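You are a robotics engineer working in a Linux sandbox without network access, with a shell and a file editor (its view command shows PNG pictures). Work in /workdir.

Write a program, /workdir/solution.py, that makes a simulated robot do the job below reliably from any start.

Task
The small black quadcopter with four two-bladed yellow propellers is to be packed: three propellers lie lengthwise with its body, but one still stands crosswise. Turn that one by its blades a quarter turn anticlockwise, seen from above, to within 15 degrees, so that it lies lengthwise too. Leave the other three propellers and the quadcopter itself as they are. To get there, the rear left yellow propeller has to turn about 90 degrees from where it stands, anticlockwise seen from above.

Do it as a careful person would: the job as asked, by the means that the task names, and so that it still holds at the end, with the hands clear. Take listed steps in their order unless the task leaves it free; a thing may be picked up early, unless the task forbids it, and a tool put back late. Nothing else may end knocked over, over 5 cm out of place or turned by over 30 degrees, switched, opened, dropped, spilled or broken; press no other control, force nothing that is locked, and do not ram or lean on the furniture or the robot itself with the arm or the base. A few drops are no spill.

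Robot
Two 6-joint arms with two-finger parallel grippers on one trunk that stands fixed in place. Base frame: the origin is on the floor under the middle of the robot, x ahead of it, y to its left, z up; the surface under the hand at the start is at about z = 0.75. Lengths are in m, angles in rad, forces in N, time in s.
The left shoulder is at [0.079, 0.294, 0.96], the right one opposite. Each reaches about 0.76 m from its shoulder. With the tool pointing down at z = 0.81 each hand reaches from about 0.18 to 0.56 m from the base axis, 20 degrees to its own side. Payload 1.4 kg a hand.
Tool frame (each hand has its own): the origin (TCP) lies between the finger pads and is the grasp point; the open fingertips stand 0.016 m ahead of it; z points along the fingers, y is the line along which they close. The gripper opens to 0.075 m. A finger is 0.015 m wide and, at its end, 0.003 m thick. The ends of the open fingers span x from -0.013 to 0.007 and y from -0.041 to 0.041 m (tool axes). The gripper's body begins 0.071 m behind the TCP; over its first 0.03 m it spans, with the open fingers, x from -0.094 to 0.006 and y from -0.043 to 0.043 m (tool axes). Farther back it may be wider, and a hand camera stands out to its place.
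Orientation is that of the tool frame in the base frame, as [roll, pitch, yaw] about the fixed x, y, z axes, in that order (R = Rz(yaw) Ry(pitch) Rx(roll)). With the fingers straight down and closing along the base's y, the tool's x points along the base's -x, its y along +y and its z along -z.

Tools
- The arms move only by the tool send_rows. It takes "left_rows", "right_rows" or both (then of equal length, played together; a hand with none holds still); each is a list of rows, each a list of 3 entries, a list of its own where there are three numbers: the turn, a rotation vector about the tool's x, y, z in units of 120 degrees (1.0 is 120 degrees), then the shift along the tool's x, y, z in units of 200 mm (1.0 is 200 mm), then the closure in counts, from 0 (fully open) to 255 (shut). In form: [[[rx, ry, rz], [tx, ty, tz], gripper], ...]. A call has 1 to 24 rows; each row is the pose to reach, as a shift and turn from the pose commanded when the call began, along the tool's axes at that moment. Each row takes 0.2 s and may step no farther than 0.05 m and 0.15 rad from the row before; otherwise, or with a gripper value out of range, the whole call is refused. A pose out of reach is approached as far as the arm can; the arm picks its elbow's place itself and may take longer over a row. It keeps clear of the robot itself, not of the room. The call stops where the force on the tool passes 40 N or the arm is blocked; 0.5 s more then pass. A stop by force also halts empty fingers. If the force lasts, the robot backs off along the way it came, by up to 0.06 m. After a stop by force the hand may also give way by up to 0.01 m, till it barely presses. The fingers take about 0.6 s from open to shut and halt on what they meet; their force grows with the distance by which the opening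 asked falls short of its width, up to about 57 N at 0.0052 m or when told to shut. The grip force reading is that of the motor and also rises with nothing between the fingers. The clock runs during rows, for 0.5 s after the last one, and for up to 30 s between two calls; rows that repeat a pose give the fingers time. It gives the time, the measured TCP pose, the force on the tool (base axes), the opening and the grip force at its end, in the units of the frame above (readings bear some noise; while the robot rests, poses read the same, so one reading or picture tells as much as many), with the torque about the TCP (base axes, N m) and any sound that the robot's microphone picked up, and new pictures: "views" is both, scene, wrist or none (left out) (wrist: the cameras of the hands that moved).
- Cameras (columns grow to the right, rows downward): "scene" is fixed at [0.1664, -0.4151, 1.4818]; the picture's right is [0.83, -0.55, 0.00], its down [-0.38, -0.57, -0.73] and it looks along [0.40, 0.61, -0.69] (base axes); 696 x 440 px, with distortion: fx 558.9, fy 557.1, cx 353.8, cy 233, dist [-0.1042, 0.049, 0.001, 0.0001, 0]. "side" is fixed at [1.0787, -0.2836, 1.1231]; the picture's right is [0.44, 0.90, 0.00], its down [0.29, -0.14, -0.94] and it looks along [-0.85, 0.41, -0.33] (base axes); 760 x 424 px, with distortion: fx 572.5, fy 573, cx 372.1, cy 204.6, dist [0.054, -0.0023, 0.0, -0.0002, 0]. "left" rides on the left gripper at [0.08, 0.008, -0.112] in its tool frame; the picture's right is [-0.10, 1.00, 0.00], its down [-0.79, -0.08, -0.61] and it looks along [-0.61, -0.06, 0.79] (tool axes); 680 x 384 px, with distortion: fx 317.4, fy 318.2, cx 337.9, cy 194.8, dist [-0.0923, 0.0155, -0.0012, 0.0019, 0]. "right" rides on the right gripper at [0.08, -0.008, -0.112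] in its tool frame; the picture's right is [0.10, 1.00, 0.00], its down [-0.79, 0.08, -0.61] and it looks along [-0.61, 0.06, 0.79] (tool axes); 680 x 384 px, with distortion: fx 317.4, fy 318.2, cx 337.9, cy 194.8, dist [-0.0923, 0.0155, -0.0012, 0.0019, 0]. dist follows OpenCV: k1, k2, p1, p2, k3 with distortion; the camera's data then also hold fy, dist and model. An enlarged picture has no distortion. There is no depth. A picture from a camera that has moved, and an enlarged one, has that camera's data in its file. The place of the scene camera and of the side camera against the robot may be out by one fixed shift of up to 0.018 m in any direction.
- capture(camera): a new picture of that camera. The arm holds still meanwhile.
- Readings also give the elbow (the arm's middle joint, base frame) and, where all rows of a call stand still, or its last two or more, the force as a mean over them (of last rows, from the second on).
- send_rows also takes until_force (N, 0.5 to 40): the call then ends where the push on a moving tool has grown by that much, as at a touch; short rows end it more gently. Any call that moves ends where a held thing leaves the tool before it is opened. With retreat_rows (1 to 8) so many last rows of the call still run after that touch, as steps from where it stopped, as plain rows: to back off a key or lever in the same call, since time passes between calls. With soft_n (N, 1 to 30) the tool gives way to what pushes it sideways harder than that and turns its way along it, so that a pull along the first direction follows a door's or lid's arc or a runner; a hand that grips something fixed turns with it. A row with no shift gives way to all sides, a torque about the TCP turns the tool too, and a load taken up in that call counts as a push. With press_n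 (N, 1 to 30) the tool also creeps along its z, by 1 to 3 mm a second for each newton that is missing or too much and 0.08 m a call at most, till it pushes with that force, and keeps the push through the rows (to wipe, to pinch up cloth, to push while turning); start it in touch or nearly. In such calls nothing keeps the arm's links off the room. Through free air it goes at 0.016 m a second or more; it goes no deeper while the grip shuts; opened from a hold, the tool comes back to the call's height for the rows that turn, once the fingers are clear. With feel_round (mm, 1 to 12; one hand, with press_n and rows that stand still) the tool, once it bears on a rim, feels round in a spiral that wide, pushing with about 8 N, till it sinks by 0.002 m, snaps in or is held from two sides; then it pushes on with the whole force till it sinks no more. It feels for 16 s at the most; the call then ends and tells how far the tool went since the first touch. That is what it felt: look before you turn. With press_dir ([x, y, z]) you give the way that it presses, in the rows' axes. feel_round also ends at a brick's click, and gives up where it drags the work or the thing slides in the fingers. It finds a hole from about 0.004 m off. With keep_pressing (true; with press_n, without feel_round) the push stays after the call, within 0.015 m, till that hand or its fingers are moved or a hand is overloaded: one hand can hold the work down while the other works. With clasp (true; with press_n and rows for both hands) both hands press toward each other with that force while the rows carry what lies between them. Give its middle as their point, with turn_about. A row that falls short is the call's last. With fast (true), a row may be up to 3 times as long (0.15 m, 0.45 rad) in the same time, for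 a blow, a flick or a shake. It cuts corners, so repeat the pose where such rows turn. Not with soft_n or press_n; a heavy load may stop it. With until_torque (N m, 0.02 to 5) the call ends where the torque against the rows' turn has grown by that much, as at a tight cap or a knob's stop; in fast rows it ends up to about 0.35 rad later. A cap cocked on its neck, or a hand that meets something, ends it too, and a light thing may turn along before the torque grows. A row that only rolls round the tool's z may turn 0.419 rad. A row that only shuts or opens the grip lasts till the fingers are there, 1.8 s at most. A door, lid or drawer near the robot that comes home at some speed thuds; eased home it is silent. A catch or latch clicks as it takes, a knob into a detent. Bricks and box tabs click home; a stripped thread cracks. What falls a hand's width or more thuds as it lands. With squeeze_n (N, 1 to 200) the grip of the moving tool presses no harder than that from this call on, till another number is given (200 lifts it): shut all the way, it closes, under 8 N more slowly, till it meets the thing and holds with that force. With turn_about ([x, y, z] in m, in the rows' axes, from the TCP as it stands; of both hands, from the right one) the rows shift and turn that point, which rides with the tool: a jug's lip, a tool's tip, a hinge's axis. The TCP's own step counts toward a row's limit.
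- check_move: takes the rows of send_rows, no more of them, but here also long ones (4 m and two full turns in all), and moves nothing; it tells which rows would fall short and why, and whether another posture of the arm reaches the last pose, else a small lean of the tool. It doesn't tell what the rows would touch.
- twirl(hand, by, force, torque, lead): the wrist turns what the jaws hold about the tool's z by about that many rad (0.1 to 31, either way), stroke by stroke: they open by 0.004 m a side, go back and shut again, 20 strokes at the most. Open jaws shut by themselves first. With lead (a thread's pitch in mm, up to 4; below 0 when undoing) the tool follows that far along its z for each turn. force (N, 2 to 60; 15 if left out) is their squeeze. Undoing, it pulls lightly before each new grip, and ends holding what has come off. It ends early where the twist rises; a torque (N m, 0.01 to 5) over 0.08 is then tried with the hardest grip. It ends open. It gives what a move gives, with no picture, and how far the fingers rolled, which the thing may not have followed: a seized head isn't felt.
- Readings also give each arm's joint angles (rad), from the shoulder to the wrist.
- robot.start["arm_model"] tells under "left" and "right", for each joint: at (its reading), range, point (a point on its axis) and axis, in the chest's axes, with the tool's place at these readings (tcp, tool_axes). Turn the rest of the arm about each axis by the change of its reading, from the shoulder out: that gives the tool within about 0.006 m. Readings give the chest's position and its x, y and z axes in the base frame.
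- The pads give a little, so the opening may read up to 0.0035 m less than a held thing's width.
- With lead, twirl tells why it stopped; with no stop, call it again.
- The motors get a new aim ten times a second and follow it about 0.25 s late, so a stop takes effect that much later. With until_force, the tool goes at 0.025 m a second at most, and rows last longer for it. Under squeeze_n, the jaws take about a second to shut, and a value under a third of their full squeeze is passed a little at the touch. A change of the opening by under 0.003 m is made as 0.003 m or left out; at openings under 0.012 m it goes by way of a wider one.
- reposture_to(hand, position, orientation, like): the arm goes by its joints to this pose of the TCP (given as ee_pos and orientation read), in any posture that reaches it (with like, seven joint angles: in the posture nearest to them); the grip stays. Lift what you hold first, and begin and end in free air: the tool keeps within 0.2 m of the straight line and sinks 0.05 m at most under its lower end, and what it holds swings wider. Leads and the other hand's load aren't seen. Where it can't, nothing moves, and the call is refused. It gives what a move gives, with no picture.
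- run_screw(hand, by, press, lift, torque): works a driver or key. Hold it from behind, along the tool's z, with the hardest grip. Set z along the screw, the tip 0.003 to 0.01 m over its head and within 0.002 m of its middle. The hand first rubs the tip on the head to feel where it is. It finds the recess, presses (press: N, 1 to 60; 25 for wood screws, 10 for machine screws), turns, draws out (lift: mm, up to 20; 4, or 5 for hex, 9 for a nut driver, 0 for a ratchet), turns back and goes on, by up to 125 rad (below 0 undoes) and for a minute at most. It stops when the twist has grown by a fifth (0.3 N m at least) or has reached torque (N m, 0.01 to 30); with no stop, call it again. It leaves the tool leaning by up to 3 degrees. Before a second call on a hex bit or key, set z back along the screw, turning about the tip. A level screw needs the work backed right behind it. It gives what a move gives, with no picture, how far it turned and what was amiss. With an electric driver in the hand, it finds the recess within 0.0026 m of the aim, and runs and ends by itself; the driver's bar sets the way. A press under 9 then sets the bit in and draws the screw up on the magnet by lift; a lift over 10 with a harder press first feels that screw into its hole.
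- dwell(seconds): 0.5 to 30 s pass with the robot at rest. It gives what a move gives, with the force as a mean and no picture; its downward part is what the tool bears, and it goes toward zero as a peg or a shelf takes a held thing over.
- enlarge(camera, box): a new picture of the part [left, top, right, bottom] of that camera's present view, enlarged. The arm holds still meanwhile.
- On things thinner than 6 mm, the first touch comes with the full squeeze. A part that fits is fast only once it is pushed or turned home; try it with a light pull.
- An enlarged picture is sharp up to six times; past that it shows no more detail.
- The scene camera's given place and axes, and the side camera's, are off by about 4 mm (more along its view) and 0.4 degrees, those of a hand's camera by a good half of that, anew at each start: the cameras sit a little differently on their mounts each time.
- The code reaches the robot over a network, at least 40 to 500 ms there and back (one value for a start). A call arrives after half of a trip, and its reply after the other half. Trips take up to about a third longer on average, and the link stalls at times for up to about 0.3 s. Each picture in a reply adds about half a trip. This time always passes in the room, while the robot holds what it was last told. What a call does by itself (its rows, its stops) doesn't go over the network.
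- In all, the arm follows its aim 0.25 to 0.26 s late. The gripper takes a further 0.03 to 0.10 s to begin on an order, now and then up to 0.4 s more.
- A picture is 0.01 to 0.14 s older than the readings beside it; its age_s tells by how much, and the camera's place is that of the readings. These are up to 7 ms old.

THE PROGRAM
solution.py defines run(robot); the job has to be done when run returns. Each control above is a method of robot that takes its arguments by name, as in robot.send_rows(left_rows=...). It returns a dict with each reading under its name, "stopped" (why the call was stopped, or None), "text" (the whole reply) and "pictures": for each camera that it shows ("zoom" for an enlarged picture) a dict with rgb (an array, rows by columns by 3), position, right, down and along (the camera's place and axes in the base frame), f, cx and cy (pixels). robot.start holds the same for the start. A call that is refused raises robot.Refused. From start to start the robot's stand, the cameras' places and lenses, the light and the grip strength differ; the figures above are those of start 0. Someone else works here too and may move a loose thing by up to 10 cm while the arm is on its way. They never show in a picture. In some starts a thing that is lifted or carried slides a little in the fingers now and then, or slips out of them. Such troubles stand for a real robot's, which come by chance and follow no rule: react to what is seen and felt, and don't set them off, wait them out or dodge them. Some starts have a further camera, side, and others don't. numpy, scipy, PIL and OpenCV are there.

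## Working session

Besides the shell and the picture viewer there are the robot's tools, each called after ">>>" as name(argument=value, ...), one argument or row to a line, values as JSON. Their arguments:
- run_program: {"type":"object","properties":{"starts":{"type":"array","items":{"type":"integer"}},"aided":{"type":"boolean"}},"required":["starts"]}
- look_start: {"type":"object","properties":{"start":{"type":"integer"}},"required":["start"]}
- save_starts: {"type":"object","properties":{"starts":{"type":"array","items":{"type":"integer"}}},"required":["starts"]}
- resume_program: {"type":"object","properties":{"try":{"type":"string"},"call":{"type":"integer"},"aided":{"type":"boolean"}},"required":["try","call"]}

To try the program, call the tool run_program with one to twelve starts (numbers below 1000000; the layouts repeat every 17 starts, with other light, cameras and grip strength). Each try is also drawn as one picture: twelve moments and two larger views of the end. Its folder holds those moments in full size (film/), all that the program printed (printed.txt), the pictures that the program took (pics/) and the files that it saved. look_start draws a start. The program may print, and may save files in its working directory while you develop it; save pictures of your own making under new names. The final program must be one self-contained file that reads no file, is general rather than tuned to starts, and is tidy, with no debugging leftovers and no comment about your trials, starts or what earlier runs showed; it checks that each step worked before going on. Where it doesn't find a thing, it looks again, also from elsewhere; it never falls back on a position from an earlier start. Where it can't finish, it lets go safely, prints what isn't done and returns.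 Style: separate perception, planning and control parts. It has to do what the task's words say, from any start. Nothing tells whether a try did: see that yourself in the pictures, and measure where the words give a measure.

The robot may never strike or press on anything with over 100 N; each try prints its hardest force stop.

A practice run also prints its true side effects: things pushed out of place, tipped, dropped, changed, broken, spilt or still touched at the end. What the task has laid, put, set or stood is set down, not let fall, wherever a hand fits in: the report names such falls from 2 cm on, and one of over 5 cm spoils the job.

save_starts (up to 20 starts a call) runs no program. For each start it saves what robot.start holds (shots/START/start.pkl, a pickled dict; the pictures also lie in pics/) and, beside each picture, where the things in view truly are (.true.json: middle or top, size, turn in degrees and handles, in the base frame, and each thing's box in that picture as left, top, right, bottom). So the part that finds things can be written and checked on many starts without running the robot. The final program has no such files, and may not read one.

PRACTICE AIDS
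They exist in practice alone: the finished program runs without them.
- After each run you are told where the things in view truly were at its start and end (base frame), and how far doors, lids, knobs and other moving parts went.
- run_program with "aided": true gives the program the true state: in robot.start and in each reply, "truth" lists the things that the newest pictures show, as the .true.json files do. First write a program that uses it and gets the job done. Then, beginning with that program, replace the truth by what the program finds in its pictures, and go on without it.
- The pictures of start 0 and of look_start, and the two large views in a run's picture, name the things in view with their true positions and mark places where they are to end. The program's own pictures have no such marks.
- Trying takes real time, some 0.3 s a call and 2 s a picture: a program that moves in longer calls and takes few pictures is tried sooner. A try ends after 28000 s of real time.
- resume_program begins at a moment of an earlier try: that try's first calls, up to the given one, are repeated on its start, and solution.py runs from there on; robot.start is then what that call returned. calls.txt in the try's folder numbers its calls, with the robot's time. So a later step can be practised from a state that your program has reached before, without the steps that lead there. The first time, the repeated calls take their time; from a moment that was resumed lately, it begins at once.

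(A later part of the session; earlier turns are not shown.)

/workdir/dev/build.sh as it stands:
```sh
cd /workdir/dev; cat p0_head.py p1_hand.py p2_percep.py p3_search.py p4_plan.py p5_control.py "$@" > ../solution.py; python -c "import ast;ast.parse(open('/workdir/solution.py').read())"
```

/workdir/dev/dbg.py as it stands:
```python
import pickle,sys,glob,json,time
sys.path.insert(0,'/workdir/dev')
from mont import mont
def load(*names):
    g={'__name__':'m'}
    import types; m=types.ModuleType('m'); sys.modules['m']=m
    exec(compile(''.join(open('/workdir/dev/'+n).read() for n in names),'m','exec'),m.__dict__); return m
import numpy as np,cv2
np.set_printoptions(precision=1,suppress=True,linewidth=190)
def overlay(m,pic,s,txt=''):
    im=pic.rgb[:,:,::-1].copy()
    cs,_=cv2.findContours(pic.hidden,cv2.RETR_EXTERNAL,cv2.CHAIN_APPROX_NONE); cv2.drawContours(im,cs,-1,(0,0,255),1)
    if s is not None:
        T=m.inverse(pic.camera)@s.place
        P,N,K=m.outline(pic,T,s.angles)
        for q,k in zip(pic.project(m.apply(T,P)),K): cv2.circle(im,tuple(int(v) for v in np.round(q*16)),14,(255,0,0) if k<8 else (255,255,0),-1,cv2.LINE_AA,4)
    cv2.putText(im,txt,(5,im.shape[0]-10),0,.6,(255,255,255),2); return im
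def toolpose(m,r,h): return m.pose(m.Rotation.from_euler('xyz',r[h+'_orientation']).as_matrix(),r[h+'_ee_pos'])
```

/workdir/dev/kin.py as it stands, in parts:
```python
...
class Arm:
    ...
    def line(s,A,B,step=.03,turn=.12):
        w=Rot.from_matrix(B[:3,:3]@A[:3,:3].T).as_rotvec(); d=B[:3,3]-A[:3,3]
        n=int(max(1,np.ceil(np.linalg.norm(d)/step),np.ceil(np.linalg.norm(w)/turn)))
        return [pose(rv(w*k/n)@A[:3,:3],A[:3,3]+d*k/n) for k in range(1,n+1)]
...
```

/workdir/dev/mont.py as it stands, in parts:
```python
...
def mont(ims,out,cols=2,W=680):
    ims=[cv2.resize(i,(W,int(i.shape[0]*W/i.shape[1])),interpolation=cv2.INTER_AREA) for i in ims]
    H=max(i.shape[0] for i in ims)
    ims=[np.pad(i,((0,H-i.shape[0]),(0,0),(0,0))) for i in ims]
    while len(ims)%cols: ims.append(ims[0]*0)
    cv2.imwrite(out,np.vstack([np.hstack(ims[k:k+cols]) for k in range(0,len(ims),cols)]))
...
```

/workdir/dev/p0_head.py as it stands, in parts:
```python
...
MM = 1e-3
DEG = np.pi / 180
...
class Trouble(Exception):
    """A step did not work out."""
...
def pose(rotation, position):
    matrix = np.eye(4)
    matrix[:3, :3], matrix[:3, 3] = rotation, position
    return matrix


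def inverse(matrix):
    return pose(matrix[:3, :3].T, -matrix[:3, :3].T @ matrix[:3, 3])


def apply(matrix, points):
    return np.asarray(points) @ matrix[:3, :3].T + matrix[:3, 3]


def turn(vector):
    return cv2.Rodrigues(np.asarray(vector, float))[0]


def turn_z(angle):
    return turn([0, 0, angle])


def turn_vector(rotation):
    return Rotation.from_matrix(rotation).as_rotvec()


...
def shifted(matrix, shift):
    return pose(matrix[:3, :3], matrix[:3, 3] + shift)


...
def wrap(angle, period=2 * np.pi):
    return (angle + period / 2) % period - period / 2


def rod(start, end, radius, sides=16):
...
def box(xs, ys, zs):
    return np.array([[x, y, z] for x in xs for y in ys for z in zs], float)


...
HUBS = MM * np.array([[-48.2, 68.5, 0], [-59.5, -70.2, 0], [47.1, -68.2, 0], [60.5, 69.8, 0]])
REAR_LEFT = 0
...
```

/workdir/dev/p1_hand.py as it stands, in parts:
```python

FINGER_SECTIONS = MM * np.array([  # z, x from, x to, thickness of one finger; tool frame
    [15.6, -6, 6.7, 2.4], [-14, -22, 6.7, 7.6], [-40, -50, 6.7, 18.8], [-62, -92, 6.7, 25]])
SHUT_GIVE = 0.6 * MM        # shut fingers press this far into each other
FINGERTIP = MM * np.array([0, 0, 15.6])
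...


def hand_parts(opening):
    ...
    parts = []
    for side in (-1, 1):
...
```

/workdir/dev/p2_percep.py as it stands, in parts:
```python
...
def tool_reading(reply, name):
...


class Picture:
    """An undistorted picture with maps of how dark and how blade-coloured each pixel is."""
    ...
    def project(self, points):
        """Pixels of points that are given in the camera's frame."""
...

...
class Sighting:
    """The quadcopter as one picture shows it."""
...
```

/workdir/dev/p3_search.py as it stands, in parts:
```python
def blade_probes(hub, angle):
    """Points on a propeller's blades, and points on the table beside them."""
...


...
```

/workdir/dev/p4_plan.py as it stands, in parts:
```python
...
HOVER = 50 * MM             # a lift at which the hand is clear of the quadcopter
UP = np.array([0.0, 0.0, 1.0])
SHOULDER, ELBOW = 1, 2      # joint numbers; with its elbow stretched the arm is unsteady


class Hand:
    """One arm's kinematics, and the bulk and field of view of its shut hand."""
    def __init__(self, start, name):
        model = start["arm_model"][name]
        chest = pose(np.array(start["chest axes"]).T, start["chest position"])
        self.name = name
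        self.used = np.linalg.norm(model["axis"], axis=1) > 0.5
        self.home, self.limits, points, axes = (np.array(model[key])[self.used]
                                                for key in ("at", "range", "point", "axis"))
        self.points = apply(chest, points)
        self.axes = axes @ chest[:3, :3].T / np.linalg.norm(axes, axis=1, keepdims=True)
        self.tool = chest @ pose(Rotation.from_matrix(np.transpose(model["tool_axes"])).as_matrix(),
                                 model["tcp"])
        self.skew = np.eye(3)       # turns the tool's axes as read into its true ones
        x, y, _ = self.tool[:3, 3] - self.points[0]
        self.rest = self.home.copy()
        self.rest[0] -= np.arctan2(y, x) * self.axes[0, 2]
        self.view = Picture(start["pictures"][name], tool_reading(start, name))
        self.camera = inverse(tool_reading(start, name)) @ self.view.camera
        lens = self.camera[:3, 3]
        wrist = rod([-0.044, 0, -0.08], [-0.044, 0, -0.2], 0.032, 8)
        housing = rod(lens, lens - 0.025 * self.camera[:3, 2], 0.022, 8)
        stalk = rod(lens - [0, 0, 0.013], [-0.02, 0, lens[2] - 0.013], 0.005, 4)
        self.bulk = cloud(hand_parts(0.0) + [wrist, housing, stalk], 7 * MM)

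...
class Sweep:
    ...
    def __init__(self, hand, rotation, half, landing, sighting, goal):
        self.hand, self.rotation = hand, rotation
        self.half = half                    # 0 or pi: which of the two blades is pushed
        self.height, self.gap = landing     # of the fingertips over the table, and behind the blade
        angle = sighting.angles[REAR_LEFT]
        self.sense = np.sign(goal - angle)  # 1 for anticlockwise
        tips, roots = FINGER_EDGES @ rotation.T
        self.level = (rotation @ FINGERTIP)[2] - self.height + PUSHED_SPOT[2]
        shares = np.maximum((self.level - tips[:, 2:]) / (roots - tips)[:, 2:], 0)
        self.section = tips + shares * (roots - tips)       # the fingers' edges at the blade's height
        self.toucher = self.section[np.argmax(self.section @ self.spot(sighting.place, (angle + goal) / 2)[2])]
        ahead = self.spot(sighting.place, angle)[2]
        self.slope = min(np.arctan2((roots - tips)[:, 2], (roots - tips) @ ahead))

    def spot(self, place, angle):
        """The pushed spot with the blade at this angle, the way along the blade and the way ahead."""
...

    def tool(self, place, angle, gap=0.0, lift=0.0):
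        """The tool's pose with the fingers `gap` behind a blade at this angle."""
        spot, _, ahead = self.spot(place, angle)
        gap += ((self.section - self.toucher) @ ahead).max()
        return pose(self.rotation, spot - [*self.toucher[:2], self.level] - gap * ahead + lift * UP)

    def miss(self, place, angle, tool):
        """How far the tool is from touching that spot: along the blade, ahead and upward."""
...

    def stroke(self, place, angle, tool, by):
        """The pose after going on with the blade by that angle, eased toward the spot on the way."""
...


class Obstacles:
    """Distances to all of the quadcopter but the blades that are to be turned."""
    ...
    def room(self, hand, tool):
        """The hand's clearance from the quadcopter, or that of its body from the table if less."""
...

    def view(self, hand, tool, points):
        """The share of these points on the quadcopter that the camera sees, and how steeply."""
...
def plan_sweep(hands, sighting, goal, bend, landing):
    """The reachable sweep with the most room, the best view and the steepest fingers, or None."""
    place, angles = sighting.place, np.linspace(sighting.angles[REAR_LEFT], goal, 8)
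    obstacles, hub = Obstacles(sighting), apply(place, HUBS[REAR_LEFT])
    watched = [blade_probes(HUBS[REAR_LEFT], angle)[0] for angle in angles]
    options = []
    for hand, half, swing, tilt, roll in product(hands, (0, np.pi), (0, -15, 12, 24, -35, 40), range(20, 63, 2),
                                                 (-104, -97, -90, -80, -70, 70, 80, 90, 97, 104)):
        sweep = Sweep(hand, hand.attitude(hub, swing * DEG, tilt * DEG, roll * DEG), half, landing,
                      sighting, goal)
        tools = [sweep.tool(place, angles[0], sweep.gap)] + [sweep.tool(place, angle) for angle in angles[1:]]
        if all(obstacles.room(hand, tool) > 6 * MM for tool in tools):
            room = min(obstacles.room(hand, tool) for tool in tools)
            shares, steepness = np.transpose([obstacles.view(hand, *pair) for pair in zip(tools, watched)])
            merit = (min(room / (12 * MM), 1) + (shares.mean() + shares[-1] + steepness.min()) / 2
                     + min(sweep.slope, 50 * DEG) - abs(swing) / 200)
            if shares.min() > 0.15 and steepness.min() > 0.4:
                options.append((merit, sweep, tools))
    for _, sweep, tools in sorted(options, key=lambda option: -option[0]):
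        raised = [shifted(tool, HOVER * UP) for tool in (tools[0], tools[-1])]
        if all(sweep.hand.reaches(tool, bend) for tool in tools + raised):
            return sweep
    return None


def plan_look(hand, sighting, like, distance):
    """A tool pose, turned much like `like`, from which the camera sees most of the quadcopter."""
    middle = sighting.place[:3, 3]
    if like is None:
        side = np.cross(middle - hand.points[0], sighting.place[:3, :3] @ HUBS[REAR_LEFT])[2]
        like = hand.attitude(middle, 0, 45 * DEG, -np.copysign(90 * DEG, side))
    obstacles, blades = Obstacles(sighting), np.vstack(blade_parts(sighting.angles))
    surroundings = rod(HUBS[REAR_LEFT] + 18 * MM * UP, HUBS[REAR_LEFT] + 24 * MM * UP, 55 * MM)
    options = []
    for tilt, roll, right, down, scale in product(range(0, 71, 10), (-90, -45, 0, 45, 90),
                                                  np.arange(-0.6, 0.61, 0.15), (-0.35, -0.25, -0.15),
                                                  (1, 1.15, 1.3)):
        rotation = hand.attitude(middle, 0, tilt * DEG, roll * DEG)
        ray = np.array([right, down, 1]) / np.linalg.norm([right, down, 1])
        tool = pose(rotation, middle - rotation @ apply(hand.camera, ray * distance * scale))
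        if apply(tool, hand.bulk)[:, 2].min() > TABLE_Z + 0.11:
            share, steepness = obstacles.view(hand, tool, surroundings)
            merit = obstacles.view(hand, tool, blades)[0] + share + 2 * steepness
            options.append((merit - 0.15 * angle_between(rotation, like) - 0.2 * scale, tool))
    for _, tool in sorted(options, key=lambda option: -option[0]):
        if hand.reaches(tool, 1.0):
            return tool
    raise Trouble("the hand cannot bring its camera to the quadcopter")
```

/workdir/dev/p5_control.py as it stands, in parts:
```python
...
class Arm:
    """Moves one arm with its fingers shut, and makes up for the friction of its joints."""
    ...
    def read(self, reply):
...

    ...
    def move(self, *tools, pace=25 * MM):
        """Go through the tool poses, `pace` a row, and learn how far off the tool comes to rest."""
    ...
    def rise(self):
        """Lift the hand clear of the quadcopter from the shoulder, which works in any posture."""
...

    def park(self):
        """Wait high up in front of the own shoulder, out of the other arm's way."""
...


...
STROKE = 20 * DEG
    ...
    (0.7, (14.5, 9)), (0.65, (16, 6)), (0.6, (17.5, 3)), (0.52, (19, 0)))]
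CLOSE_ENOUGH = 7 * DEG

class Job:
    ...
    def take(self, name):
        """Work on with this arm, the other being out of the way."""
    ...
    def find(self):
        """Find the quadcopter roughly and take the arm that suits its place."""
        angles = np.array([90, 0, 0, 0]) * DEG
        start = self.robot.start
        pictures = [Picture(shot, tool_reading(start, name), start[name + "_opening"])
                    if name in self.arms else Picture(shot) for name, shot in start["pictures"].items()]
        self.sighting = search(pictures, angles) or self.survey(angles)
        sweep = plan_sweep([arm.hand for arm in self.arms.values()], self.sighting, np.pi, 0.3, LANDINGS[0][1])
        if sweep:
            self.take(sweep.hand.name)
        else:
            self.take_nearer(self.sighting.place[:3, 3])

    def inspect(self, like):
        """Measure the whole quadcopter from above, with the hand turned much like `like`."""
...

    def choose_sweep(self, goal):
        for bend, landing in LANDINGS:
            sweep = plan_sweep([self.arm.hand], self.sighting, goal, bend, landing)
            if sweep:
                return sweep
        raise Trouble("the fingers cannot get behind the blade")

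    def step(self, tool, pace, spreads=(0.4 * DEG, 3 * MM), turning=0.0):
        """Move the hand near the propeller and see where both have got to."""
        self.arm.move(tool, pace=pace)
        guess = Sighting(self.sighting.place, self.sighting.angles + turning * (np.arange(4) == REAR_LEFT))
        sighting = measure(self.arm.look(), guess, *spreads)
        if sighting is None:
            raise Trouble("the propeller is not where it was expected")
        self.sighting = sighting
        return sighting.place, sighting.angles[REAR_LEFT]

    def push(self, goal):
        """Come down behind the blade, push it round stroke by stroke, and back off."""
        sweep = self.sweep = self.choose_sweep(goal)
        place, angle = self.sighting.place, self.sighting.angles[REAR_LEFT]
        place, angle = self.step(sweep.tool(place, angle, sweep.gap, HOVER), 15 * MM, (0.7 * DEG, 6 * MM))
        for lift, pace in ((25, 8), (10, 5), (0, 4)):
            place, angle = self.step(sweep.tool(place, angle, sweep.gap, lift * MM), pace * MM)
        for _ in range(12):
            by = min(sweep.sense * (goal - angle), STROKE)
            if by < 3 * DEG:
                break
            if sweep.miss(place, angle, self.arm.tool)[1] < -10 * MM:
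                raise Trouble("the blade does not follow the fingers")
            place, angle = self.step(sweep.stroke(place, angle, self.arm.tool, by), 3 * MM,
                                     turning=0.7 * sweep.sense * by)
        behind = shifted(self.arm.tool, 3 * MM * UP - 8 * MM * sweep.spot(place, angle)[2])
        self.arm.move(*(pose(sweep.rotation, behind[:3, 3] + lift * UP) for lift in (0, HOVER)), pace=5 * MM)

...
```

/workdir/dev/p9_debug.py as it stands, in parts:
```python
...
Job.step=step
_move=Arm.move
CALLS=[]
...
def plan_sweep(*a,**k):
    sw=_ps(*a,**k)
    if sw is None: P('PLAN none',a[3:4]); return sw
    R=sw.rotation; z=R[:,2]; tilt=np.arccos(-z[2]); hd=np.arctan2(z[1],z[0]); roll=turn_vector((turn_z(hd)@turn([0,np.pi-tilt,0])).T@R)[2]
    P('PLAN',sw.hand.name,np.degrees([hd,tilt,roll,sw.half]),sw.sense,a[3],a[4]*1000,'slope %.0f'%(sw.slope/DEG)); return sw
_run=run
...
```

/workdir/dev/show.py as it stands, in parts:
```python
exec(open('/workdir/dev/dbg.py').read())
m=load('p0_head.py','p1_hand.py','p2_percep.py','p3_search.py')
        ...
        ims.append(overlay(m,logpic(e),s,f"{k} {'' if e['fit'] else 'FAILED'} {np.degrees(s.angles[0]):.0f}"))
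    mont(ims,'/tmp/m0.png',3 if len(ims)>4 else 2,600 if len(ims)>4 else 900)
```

```bash
cd /workdir; python dev/sum.py runs/010_start0; python dev/sum.py runs/010_start6
```

```text
== runs/010_start0
PLAN left [-11.1 48. -90. 0. ] 1.0 0.3 [14.5 9. ] slope 28
M none
skew [3.5 4.6 0. ] hub [683. 32. 776.] ang [92. -2. -0. 1.] rot [-3.5 -4.5 0.3] fm 0.56/163 bm 0.94/17
PLAN left [-11.3 52. -90. 0. ] 1.0 0.7 [14.5 9. ] slope 25
  ang 93.4 miss [ 7.7 7.8 -54.7] err [0.6 1.5 1.9] q4 0.92 hub [690. 37. 774.] rot [0.2 0.1 0.1] fm 0.58/45 bm 0.80/72
  ang 93.4 miss [ -1.3 8.3 -25.2] err [0.4 0.6 0.1] q4 0.87 hub [690. 36. 773.] rot [0.2 0.2 0.1] fm 0.61/45 bm 0.80/74
  ang 93.4 miss [ -2.8 8.1 -14.5] err [1. 1.9 3.9] q4 0.86 hub [690. 36. 773.] rot [0.3 0.1 0.2] fm 0.59/47 bm 0.79/74
  ang 92.8 miss [-0.1 7.2 -1.8] err [-0.7 -1.6 0.5] q4 0.85 hub [690. 33. 771.] rot [0.4 0.3 0.2] fm 0.37/43 bm 0.67/56
  ang 101.9 miss [1.9 7.1 2.1] err [1.9 0.8 1.2] q4 0.97 hub [689. 36. 774.] rot [ 0.6 -0.4 -0.2] fm 0.23/21 bm 0.89/57
  ang 112.1 miss [4.6 5.3 1.6] err [-0.6 -1.1 -2.4] q4 1.07 hub [689. 37. 774.] rot [ 0.6 -0.6 0.3] fm 0.28/29 bm 0.88/38
  ang 123.7 miss [3.5 4.5 1.8] err [ 0.2 0.6 -1.8] q4 1.17 hub [689. 37. 773.] rot [ 0.7 -0.7 0.6] fm 0.37/52 bm 0.89/34
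  ang 144.3 miss [3.6 3.2 1.5] err [-1.8 -0.8 -1.3] q4 1.27 hub [688. 37. 774.] rot [ 0.9 -0.9 0.9] fm 0.38/63 bm 0.94/45
  ang 161.0 miss [0.9 2.2 1.2] err [-0.8 -1.2 -0.7] q4 1.36 hub [687. 34. 774.] rot [ 1. -1. 1.] fm 0.49/69 bm 0.94/48
  ang 179.6 miss [-0.2 0.3 0.1] err [ 0. 0.3 -0.6] q4 1.42 hub [688. 35. 774.] rot [ 1. -1.2 0.8] fm 0.68/81 bm 0.93/56
skew [ 3.1 4.5 -0. ] hub [682. 33. 778.] ang [180. -2. -0. 1.] rot [0.4 0.1 0.6] fm 0.50/143 bm 0.94/48
== runs/010_start6
PLAN left [-10.2 52. -90. 0. ] 1.0 0.3 [14.5 9. ] slope 25
M none
skew [-4.3 0.1 0. ] hub [706. 34. 739.] ang [92. -2. -0. 1.] rot [ 4.3 -0.2 1.7] fm 0.60/160 bm 1.00/17
PLAN none (0.7,)
PLAN none (0.65,)
PLAN left [-10.4 54. -90. 0. ] 1.0 0.6 [17.5 3. ] slope 23
  ang 93.3 miss [ 3.1 3.5 -52.7] err [1.3 0.6 1.8] q4 0.65 hub [709. 38. 738.] rot [0.3 0.1 1.1] fm 0.60/28 bm 0.88/63
  ang 93.4 miss [ -0.7 3. -29.3] err [ 1.3 -0.6 4.5] q4 0.62 hub [709. 37. 738.] rot [0.4 0.2 1. ] fm 0.57/28 bm 0.86/65
  ang 93.4 miss [ -0.6 1.9 -10.4] err [0.3 1. 0.5] q4 0.61 hub [710. 37. 738.] rot [0.5 0.2 1. ] fm 0.35/23 bm 0.88/65
  ang 93.3 miss [-0.6 0.5 -2.6] err [-0.1 1.7 1.9] q4 0.58 hub [711. 37. 738.] rot [0.2 0.2 0.6] fm 0.37/31 bm 0.92/54
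  ang 100.7 miss [ 0.4 0.7 -1.9] err [ 2.8 -1.8 2.1] q4 0.76 hub [709. 37. 739.] rot [0.2 0.1 0.7] fm 0.34/45 bm 0.89/42
  ang 110.1 miss [ 0.3 0.3 -1. ] err [ 1. -0.8 1.4] q4 0.88 hub [707. 37. 740.] rot [0.1 1. 1.1] fm 0.48/70 bm 0.88/36
  ang 123.2 miss [ 0.8 0.2 -0.9] err [-0.5 0.4 0.5] q4 1.00 hub [707. 38. 739.] rot [0.1 0.8 1.4] fm 0.39/59 bm 0.89/33
  ang 139.8 miss [-0. -1.8 -0.9] err [-0.2 0.4 0.7] q4 1.12 hub [707. 38. 739.] rot [0.2 0.6 1.6] fm 0.68/59 bm 0.93/43
  ang 153.9 miss [-3.8 -4. -1.4] err [-0.8 0.4 0.8] q4 1.21 hub [706. 35. 738.] rot [0. 0.3 1.4] fm 0.72/52 bm 0.92/45
  ang 166.3 miss [-5.2 -4.7 -1.5] err [1.7 3.7 1. ] q4 1.27 hub [707. 36. 738.] rot [-0.2 0.4 1.3] fm 0.74/48 bm 0.87/47
  ang 174.8 miss [-4.7 -5. -1.7] err [1.8 2. 1.6] q4 1.29 hub [706. 36. 738.] rot [-0.2 0.6 1.4] fm 0.86/66 bm 0.77/44
  ang 176.9 miss [-4.3 -5.7 -1.9] err [0.7 1.4 1. ] q4 1.30 hub [707. 35. 737.] rot [-0.3 0.8 1.4] fm 0.82/64 bm 0.71/36
  ang 183.9 miss [-2.7 -6.5 -2.8] err [-0.3 -1.8 2.4] q4 1.29 hub [708. 35. 737.] rot [-0.5 0.8 1.3] fm 0.69/66 bm 0.71/29
skew [-4.5 0.1 -0. ] hub [706. 32. 740.] ang [191. -2. -1. 1.] rot [ 0.1 -0. 0.3] fm 0.60/176 bm 0.94/48
PLAN left [-22.5 42. -97. 0. ] -1.0 0.7 [14.5 9. ] slope 60
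  ang 190.9 miss [ 2.1 13. -53.8] err [-2.4 -0.8 4.1] q4 1.04 hub [703. 36. 740.] rot [ 1. 1.1 -0.5] fm 0.56/100 bm 0.98/51
  ang 193.3 miss [ -1.7 7.8 -24.6] err [-1.2 -0.6 -1.3] q4 1.08 hub [702. 36. 739.] rot [ 0.9 1.3 -0.6] fm 0.50/92 bm 0.90/27
  ang 192.4 miss [ -1.2 5.8 -10.4] err [1.5 3.5 0.4] q4 1.06 hub [703. 35. 739.] rot [ 0.5 1.2 -0.5] fm 0.45/82 bm 0.94/29
  ang 192.6 miss [-2.6 8.4 2.6] err [-3.4 -1.2 -3.2] q4 1.07 hub [701. 32. 738.] rot [ 0.4 0.9 -0.6] fm 0.41/72 bm 0.91/30
  ang 189.8 miss [-1.2 8.2 0.8] err [-0.6 0.4 -1. ] q4 1.05 hub [704. 35. 738.] rot [ 0.3 1. -0.8] fm 0.46/84 bm 0.91/31
  ang 186.1 miss [ 1.8 6.1 -4. ] err [ 2.5 -1. 3.1] q4 1.04 hub [705. 36. 737.] rot [ 0.2 1. -0.9] fm 0.48/91 bm 0.89/31
  ang 181.0 miss [ 0.2 5.8 -3.6] err [0.8 0.5 0.8] q4 1.03 hub [706. 36. 736.] rot [ 0.4 0.9 -1. ] fm 0.52/100 bm 0.87/33
skew [-4.5 0.1 0. ] hub [707. 32. 740.] ang [178. -2. -1. 1.] rot [ 0. -0. 0.3] fm 0.57/164 bm 0.96/48
```

View /workdir/runs/010_start0/film.png

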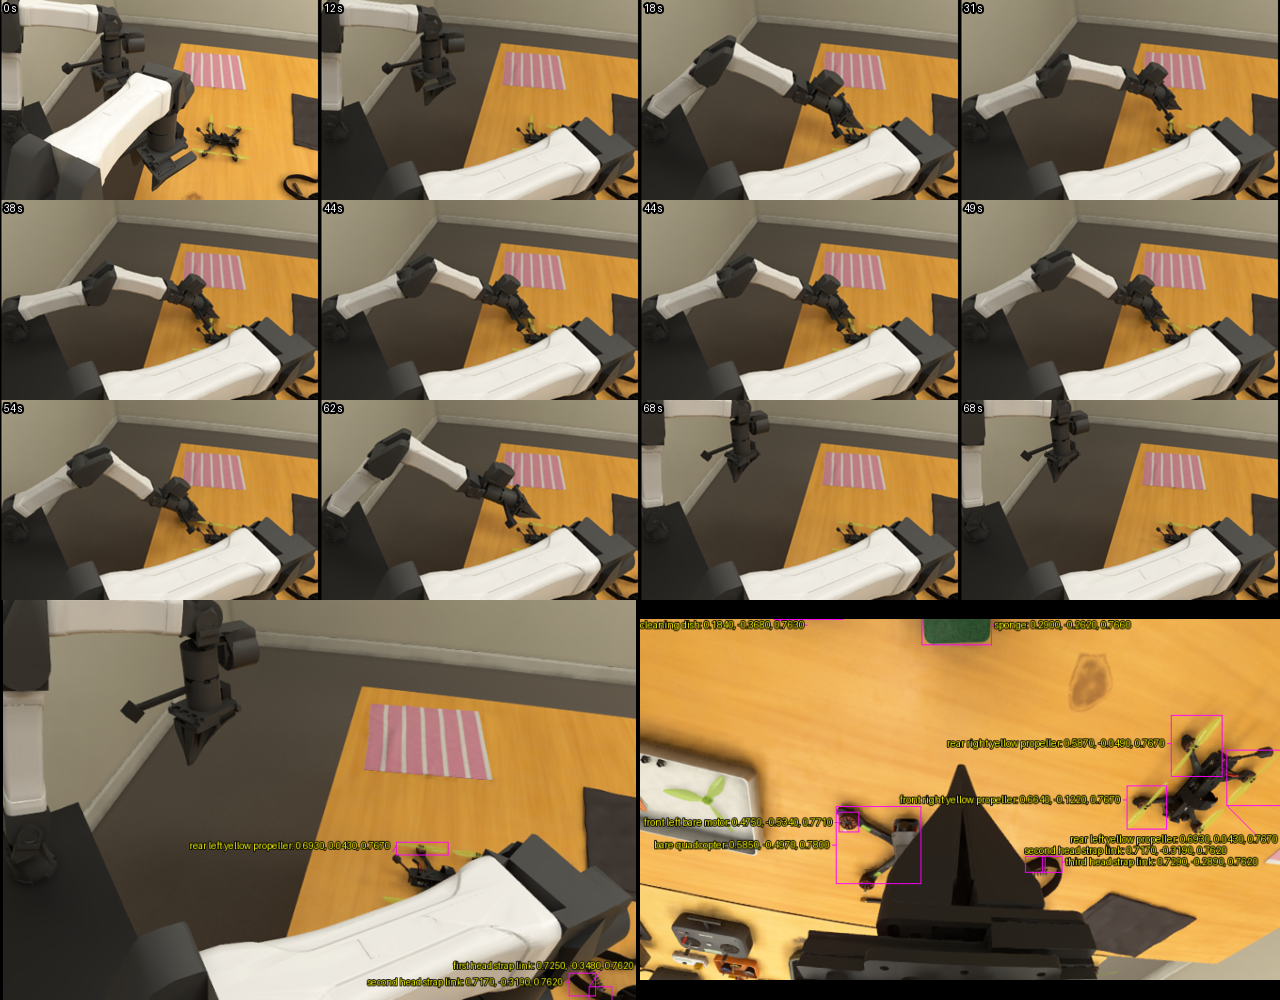

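```bash
cd /workdir; cat > /tmp/h.py <<'E'
exec(open('/workdir/dev/dbg.py').read())
m=load('p0_head.py','p1_hand.py','p2_percep.py','p3_search.py','p4_plan.py')
ims=[]
for n in range(17):
    st=pickle.load(open(f'shots/{n}/start.pkl','rb'))
    for cam in ('scene','side'):
        if cam not in st['pictures']: continue
        p=m.Picture(st['pictures'][cam])
        for h in ('left','right'):
            T=m.tool_reading(st,h); C=m.Picture(st['pictures'][h]).camera
            c=p.project(m.apply(m.inverse(p.camera),C[:3,3])); 
            if not(60<c[0]<p.width-60 and 40<c[1]<p.height-40): continue
            z=m.apply(m.inverse(p.camera),C[:3,3])[2]
            im=cv2.warpAffine(p.rgb[:,:,::-1],np.array([[3,0,200-3*c[0]],[0,3,130-3*c[1]]]),(400,300),flags=cv2.INTER_CUBIC)
            im=(255*(im/255.)**0.6).astype(np.uint8)
            B=m.box((-.015,.015),(-.015,.015),(-.025,0))
            q=(p.project(m.apply(m.inverse(p.camera)@C,B))-c)*3+[200,130]
            for i in range(8):
                for j in range(i):
                    if bin(i^j).count('1')==1: cv2.line(im,tuple(q[i].astype(int)),tuple(q[j].astype(int)),(0,255,0),1)
            cv2.putText(im,f'{n} {cam} {h} {3*p.focal/z/100:.1f}px/cm',(5,290),0,.5,(255,255,255),1); ims.append(im)
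print(len(ims)); mont(ims[:12],'/tmp/m0.png',4,400)
E
python /tmp/h.py
```

```text
34
```

View /tmp/m0.png

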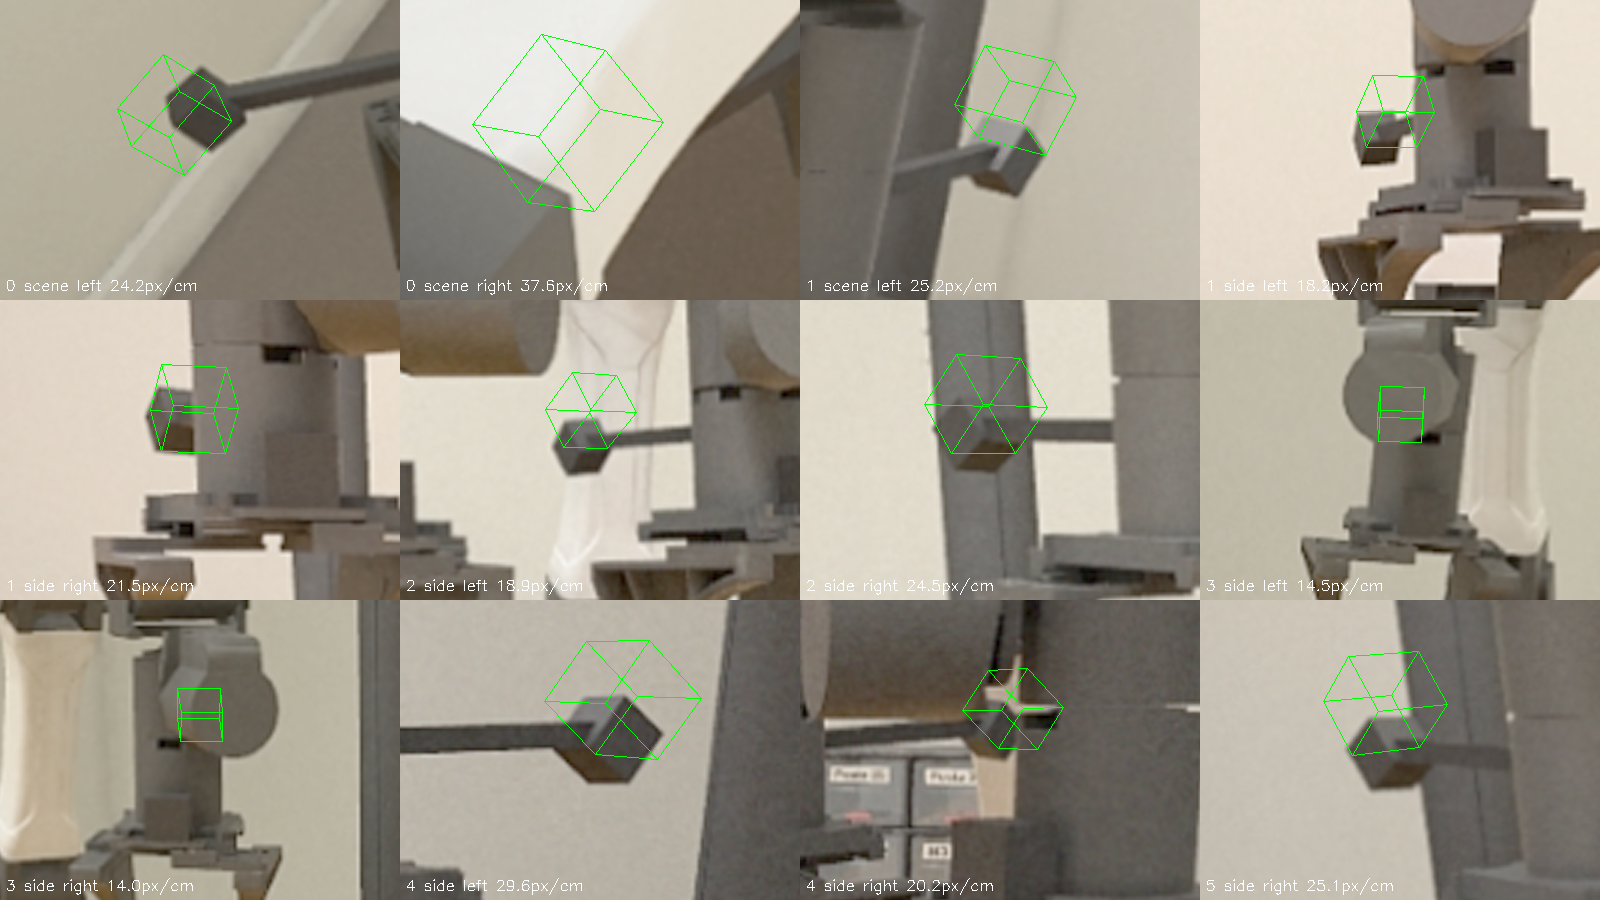

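```bash
cd /workdir; python - <<'E'
import re
p='dev/p4_plan.py'; s=open(p).read()
s=s.replace("""        housing = rod(lens, lens - 0.025 * self.camera[:3, 2], 0.022, 8)
        stalk = rod(lens - [0, 0, 0.013], [-0.02, 0, lens[2] - 0.013], 0.005, 4)
""","""        housing = apply(self.camera, MM * box((-12, 12), (-12, 12), (-18, 8)))
        stalk = rod(lens - [0, 0, 0.006], [-0.02, 0, lens[2] - 0.006], 0.006, 4)
""")
s=s.replace("""    watched = [blade_probes(HUBS[REAR_LEFT], angle)[0] for angle in angles]
""","""    spine = MM * np.array([[radius, 0, 20] for radius in range(-40, 41, 10)])
    watched = [spine @ turn_z(angle).T + HUBS[REAR_LEFT] for angle in angles]
""")
s=s.replace("shares.min() > 0.15","shares.min() > 0.2")
s=s.replace("np.linspace(sighting.angles[REAR_LEFT], goal, 8)","np.linspace(sighting.angles[REAR_LEFT], goal, 5)")
s=s.replace("""        self.half = half    ""","""        self.goal = goal
        self.half = half    """)
s=s.replace("""SHOULDER, ELBOW = 1, 2      # joint numbers; with its elbow stretched the arm is unsteady
""","""SHOULDER, ELBOW = 1, 2      # joint numbers; with its elbow stretched the arm is unsteady
LANDINGS = [(bend, MM * np.array(landing)) for bend, landing in (   # less and less in need of reach
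    (0.7, (13, 9)), (0.7, (14.5, 9)), (0.65, (16, 6)), (0.6, (17.5, 3)), (0.52, (19, 0)))]
""")
s=s.replace('''def plan_look(''','''def plan_stage(hands, sighting, goal):
    """The next sweep toward the goal, or None.  A long way is split, so the fingers can stay steep."""
    angle = sighting.angles[REAR_LEFT]
    way = goal - angle
    spans = [way if abs(way) < 60 * DEG else way / 2]
    if abs(way) > 25 * DEG:
        spans.append(np.copysign(20 * DEG, way))
    sweeps = (plan_sweep(hands, sighting, angle + span, *rung) for span, rung in product(spans, LANDINGS))
    return next(filter(None, sweeps), None)


def plan_look(''')
open(p,'w').write(s)
E
cat > /tmp/t.py <<'E'
exec(open('/workdir/dev/dbg.py').read())
m=load('p0_head.py','p1_hand.py','p2_percep.py','p3_search.py','p4_plan.py')
st=pickle.load(open('shots/0/start.pkl','rb')); H=[m.Hand(st,h) for h in('left','right')]
def desc(h,R):
    z=R[:,2]; tilt=np.arccos(-z[2]); hd=np.arctan2(z[1],z[0]); R0=m.turn_z(hd)@m.turn([0,np.pi-tilt,0]); roll=m.turn_vector(R0.T@R)[2]; return h.name+' hd %.0f tilt %.0f roll %.0f'%tuple(np.degrees([hd,tilt,roll]))
cases=(('nom',[0,0,0],[0,0,0]),('6',[-4.4,0,0],[14,-5,-12]),('B+',[-2,-6,0],[18,-7,-10]))
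def stages(tag,D,hands):
    a=93
    while a<180:
      s=m.Sighting(D,np.radians([a,0,0,0]))
      t=time.time(); sw=m.plan_stage(hands,s,np.radians(181)); t1=time.time()
      if sw is None: print(tag,a,'NONE','%.0f s'%(t1-t)); return
      b=np.degrees(sw.goal)
      O=m.Obstacles(s); A=np.radians(np.linspace(a,b,5)); T=[sw.tool(D,b,g) for b,g in zip(A,[sw.gap,0,0,0,0])]
      spine=m.MM*np.array([[r,0,20] for r in range(-40,41,10)])
      print(tag,'%.0f-%.0f'%(a,b),'land',sw.height*1000,sw.gap*1000,desc(sw.hand,sw.rotation),'half %.0f slope %.0f'%(sw.half,np.degrees(sw.slope)),'room %.0f'%(1000*min(O.room(sw.hand,t) for t in T)),'sees',[int(9*O.view(sw.hand,t,spine@m.turn_z(x).T+m.HUBS[0])[0]+.5) for t,x in zip(T,A)],'%.0f s'%(t1-t),flush=True); a=b
if __name__=='__main__':
 for lay,xy,cs in (('far',(.6788,-.0405),cases),('mid',(.6435,-.076),cases),('near',(.6078,-.0405),cases[:1])):
  for nm,rot,off in cs:
    H[0].skew=m.turn(np.radians(rot)); D=m.pose(m.turn_z(-np.pi/4),np.array([*xy,.75])+np.array(off)/1000); tag=lay+' '+nm
    stages(tag,D,H[:1])
    if nm=='nom': stages(tag,D,H[1:])
E
python /tmp/t.py; nproc
```

```text
far nom 93-137 land 16.0 6.0 left hd -22 tilt 54 roll -90 half 0 slope 23 room 10 sees [7, 6, 5, 5, 6] 9 s
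far nom 137-181 land 13.000000000000002 9.000000000000002 left hd -22 tilt 42 roll -104 half 0 slope 40 room 12 sees [7, 6, 6, 8, 8] 3 s
far nom 93 NONE 40 s
far 6 93-137 land 19.0 0.0 left hd -10 tilt 52 roll -80 half 0 slope 29 room 12 sees [7, 6, 5, 5, 6] 18 s
far 6 137-181 land 13.000000000000002 9.000000000000002 left hd -10 tilt 48 roll -97 half 0 slope 32 room 11 sees [6, 5, 6, 7, 8] 3 s
far B+ 93-113 land 19.0 0.0 left hd -22 tilt 58 roll -90 half 0 slope 20 room 6 sees [6, 5, 4, 3, 3] 39 s
far B+ 113-147 land 17.5 3.0 left hd -10 tilt 56 roll -90 half 0 slope 22 room 12 sees [6, 5, 5, 5, 5] 15 s
far B+ 147-181 land 13.000000000000002 9.000000000000002 left hd -10 tilt 52 roll -97 half 0 slope 30 room 11 sees [6, 6, 6, 7, 7] 4 s
mid nom 93-137 land 13.000000000000002 9.000000000000002 left hd -26 tilt 50 roll -90 half 0 slope 27 room 11 sees [7, 5, 5, 4, 6] 3 s
mid nom 137-181 land 13.000000000000002 9.000000000000002 left hd -26 tilt 36 roll -104 half 0 slope 47 room 13 sees [7, 6, 7, 8, 8] 2 s
mid nom 93-113 land 19.0 0.0 right hd 12 tilt 60 roll -70 half 0 slope 28 room 9 sees [7, 7, 7, 7, 5] 40 s
mid nom 113-147 land 19.0 0.0 right hd 12 tilt 58 roll -80 half 0 slope 24 room 16 sees [7, 7, 6, 4, 4] 18 s
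mid nom 147-181 land 16.0 6.0 right hd 12 tilt 58 roll -90 half 0 slope 22 room 16 sees [6, 5, 5, 5, 6] 9 s
mid 6 93-137 land 14.5 9.000000000000002 left hd -2 tilt 56 roll -80 half 0 slope 26 room 7 sees [6, 4, 5, 5, 5] 7 s
mid 6 137-181 land 13.000000000000002 9.000000000000002 left hd -26 tilt 42 roll -104 half 0 slope 41 room 12 sees [7, 6, 6, 8, 8] 3 s
mid B+ 93-137 land 19.0 0.0 left hd -26 tilt 54 roll -80 half 0 slope 27 room 16 sees [5, 5, 5, 6, 6] 18 s
mid B+ 137-181 land 13.000000000000002 9.000000000000002 left hd -14 tilt 46 roll -104 half 0 slope 32 room 13 sees [7, 5, 6, 6, 8] 3 s
near nom 93-137 land 13.000000000000002 9.000000000000002 left hd -25 tilt 36 roll -80 half 0 slope 44 room 15 sees [8, 5, 5, 6, 7] 2 s
near nom 137-181 land 13.000000000000002 9.000000000000002 left hd -25 tilt 24 roll -104 half 0 slope 58 room 14 sees [7, 7, 7, 8, 8] 2 s
near nom 93-137 land 19.0 0.0 right hd 16 tilt 54 roll -70 half 0 slope 34 room 7 sees [7, 7, 7, 6, 5] 19 s
near nom 137-181 land 14.5 9.000000000000002 right hd 16 tilt 62 roll -90 half 0 slope 16 room 7 sees [7, 6, 5, 4, 4] 5 s
2
```

```bash
cd /workdir; python - <<'E'
p='dev/p4_plan.py'; s=open(p).read()
s=s.replace("""        x, y, _ = self.tool[:3, 3] - self.points[0]
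        self.rest""","""        self.sink = 0.0             # how much lower than planned the fingertips have to go
        x, y, _ = self.tool[:3, 3] - self.points[0]
        self.rest""")
s=s.replace("""        return pose(self.rotation, spot - [*self.toucher[:2], self.level] - gap * ahead + lift * UP)
""","""        lift -= self.hand.sink
        return pose(self.rotation, spot - [*self.toucher[:2], self.level] - gap * ahead + lift * UP)
""")
open(p,'w').write(s)
p='dev/p5_control.py'; s=open(p).read()
a=s.index("LANDINGS = ["); b=s.index("CLOSE_ENOUGH")
s=s[:a]+s[b:]
s=s.replace("""        sweep = plan_sweep([arm.hand for arm in self.arms.values()], self.sighting, np.pi, 0.3, LANDINGS[0][1])
""","""        sweep = plan_sweep([arm.hand for arm in self.arms.values()], self.sighting, np.pi, 0.2, LANDINGS[2][1])
""")
a=s.index("    def choose_sweep"); b=s.index("    def step(")
s=s[:a]+'''    def choose_sweep(self, goal):
        """Plan the next stage for the arm at work, or else change to the other arm."""
        sweep = plan_stage([self.arm.hand], self.sighting, goal)
        if sweep is None:
            self.take(next(name for name in self.arms if name != self.arm.name))
            self.inspect(None)
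            sweep = plan_stage([self.arm.hand], self.sighting, goal)
        if sweep is None:
            raise Trouble("neither hand can get behind the blade")
        return sweep

'''+s[b:]
a=s.index("    def push(")
s=s[:a]+'''    def push(self, sweep):
        """Come down behind the blade, push it round stroke by stroke, and back off."""
        place, angle = self.sighting.place, self.sighting.angles[REAR_LEFT]
        place, angle = self.step(sweep.tool(place, angle, sweep.gap, HOVER), 15 * MM, (0.7 * DEG, 6 * MM))
        for lift, pace in ((25, 8), (10, 5), (0, 4)):
            place, angle = self.step(sweep.tool(place, angle, sweep.gap, lift * MM), pace * MM)
        for _ in range(8):
            by = min(sweep.sense * (sweep.goal - angle), STROKE)
            if by < 3 * DEG:
                break
            if sweep.miss(place, angle, self.arm.tool)[1] < -7 * MM:
                sweep.hand.sink = min(sweep.hand.sink + 2 * MM, 6 * MM)
                raise Trouble("the fingertips slide over the blade")
            place, angle = self.step(sweep.stroke(place, angle, self.arm.tool, by), 3 * MM,
                                     turning=0.7 * sweep.sense * by)
        behind = shifted(self.arm.tool, 3 * MM * UP - 8 * MM * sweep.spot(place, angle)[2])
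        self.arm.move(*(pose(sweep.rotation, behind[:3, 3] + lift * UP) for lift in (0, HOVER)), pace=5 * MM)

    def work(self):
        """Turn the propeller, checking from above after each sweep; gives how far all four turned."""
        self.find()
        self.inspect(None)
        first = self.sighting.angles.copy()
        quarter = first[REAR_LEFT] + 90 * DEG
        goal = quarter - wrap(quarter, np.pi) / 2       # between a quarter turn and dead lengthwise
        for _ in range(8):
            sweep = self.choose_sweep(goal)
            try:
                self.push(sweep)
            except Trouble as trouble:
                print("Looking again:", trouble)
                self.arm.rise()
            self.inspect(self.arm.tool[:3, :3])
            if abs(self.sighting.angles[REAR_LEFT] - goal) < CLOSE_ENOUGH:
                return self.sighting.angles - first
        raise Trouble("it did not follow the fingers all the way")


def run(robot):
    job = Job(robot)
    try:
        turned = np.round(job.work() / DEG)
        print(f"The rear left propeller lies lengthwise; it has turned by {turned[REAR_LEFT]:.0f} degrees.")
        if np.abs(np.delete(turned, REAR_LEFT)).max() > 15:
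            print("Not as asked: another propeller seems to have turned as well.")
    except (Trouble, robot.Refused) as trouble:
        print("Not done: the rear left propeller is not seen to lie lengthwise:", trouble)
    try:
        job.arm.park()
    except (Trouble, robot.Refused) as trouble:
        print("The hand could not be parked:", trouble)
'''
open(p,'w').write(s)
p='dev/p9_debug.py'; s=open(p).read()
s=s.replace("_move=Arm.move","""_push=Job.push
def push(self,sweep):
    self.sweep=sweep; _push(self,sweep)
Job.push=push
_move=Arm.move""")
s=s.replace("sw.sense,a[3]","'to %.0f'%(sw.goal/DEG),a[3]")
open(p,'w').write(s)
E
sh dev/build.sh p9_debug.py
```

```text
(no output)
```

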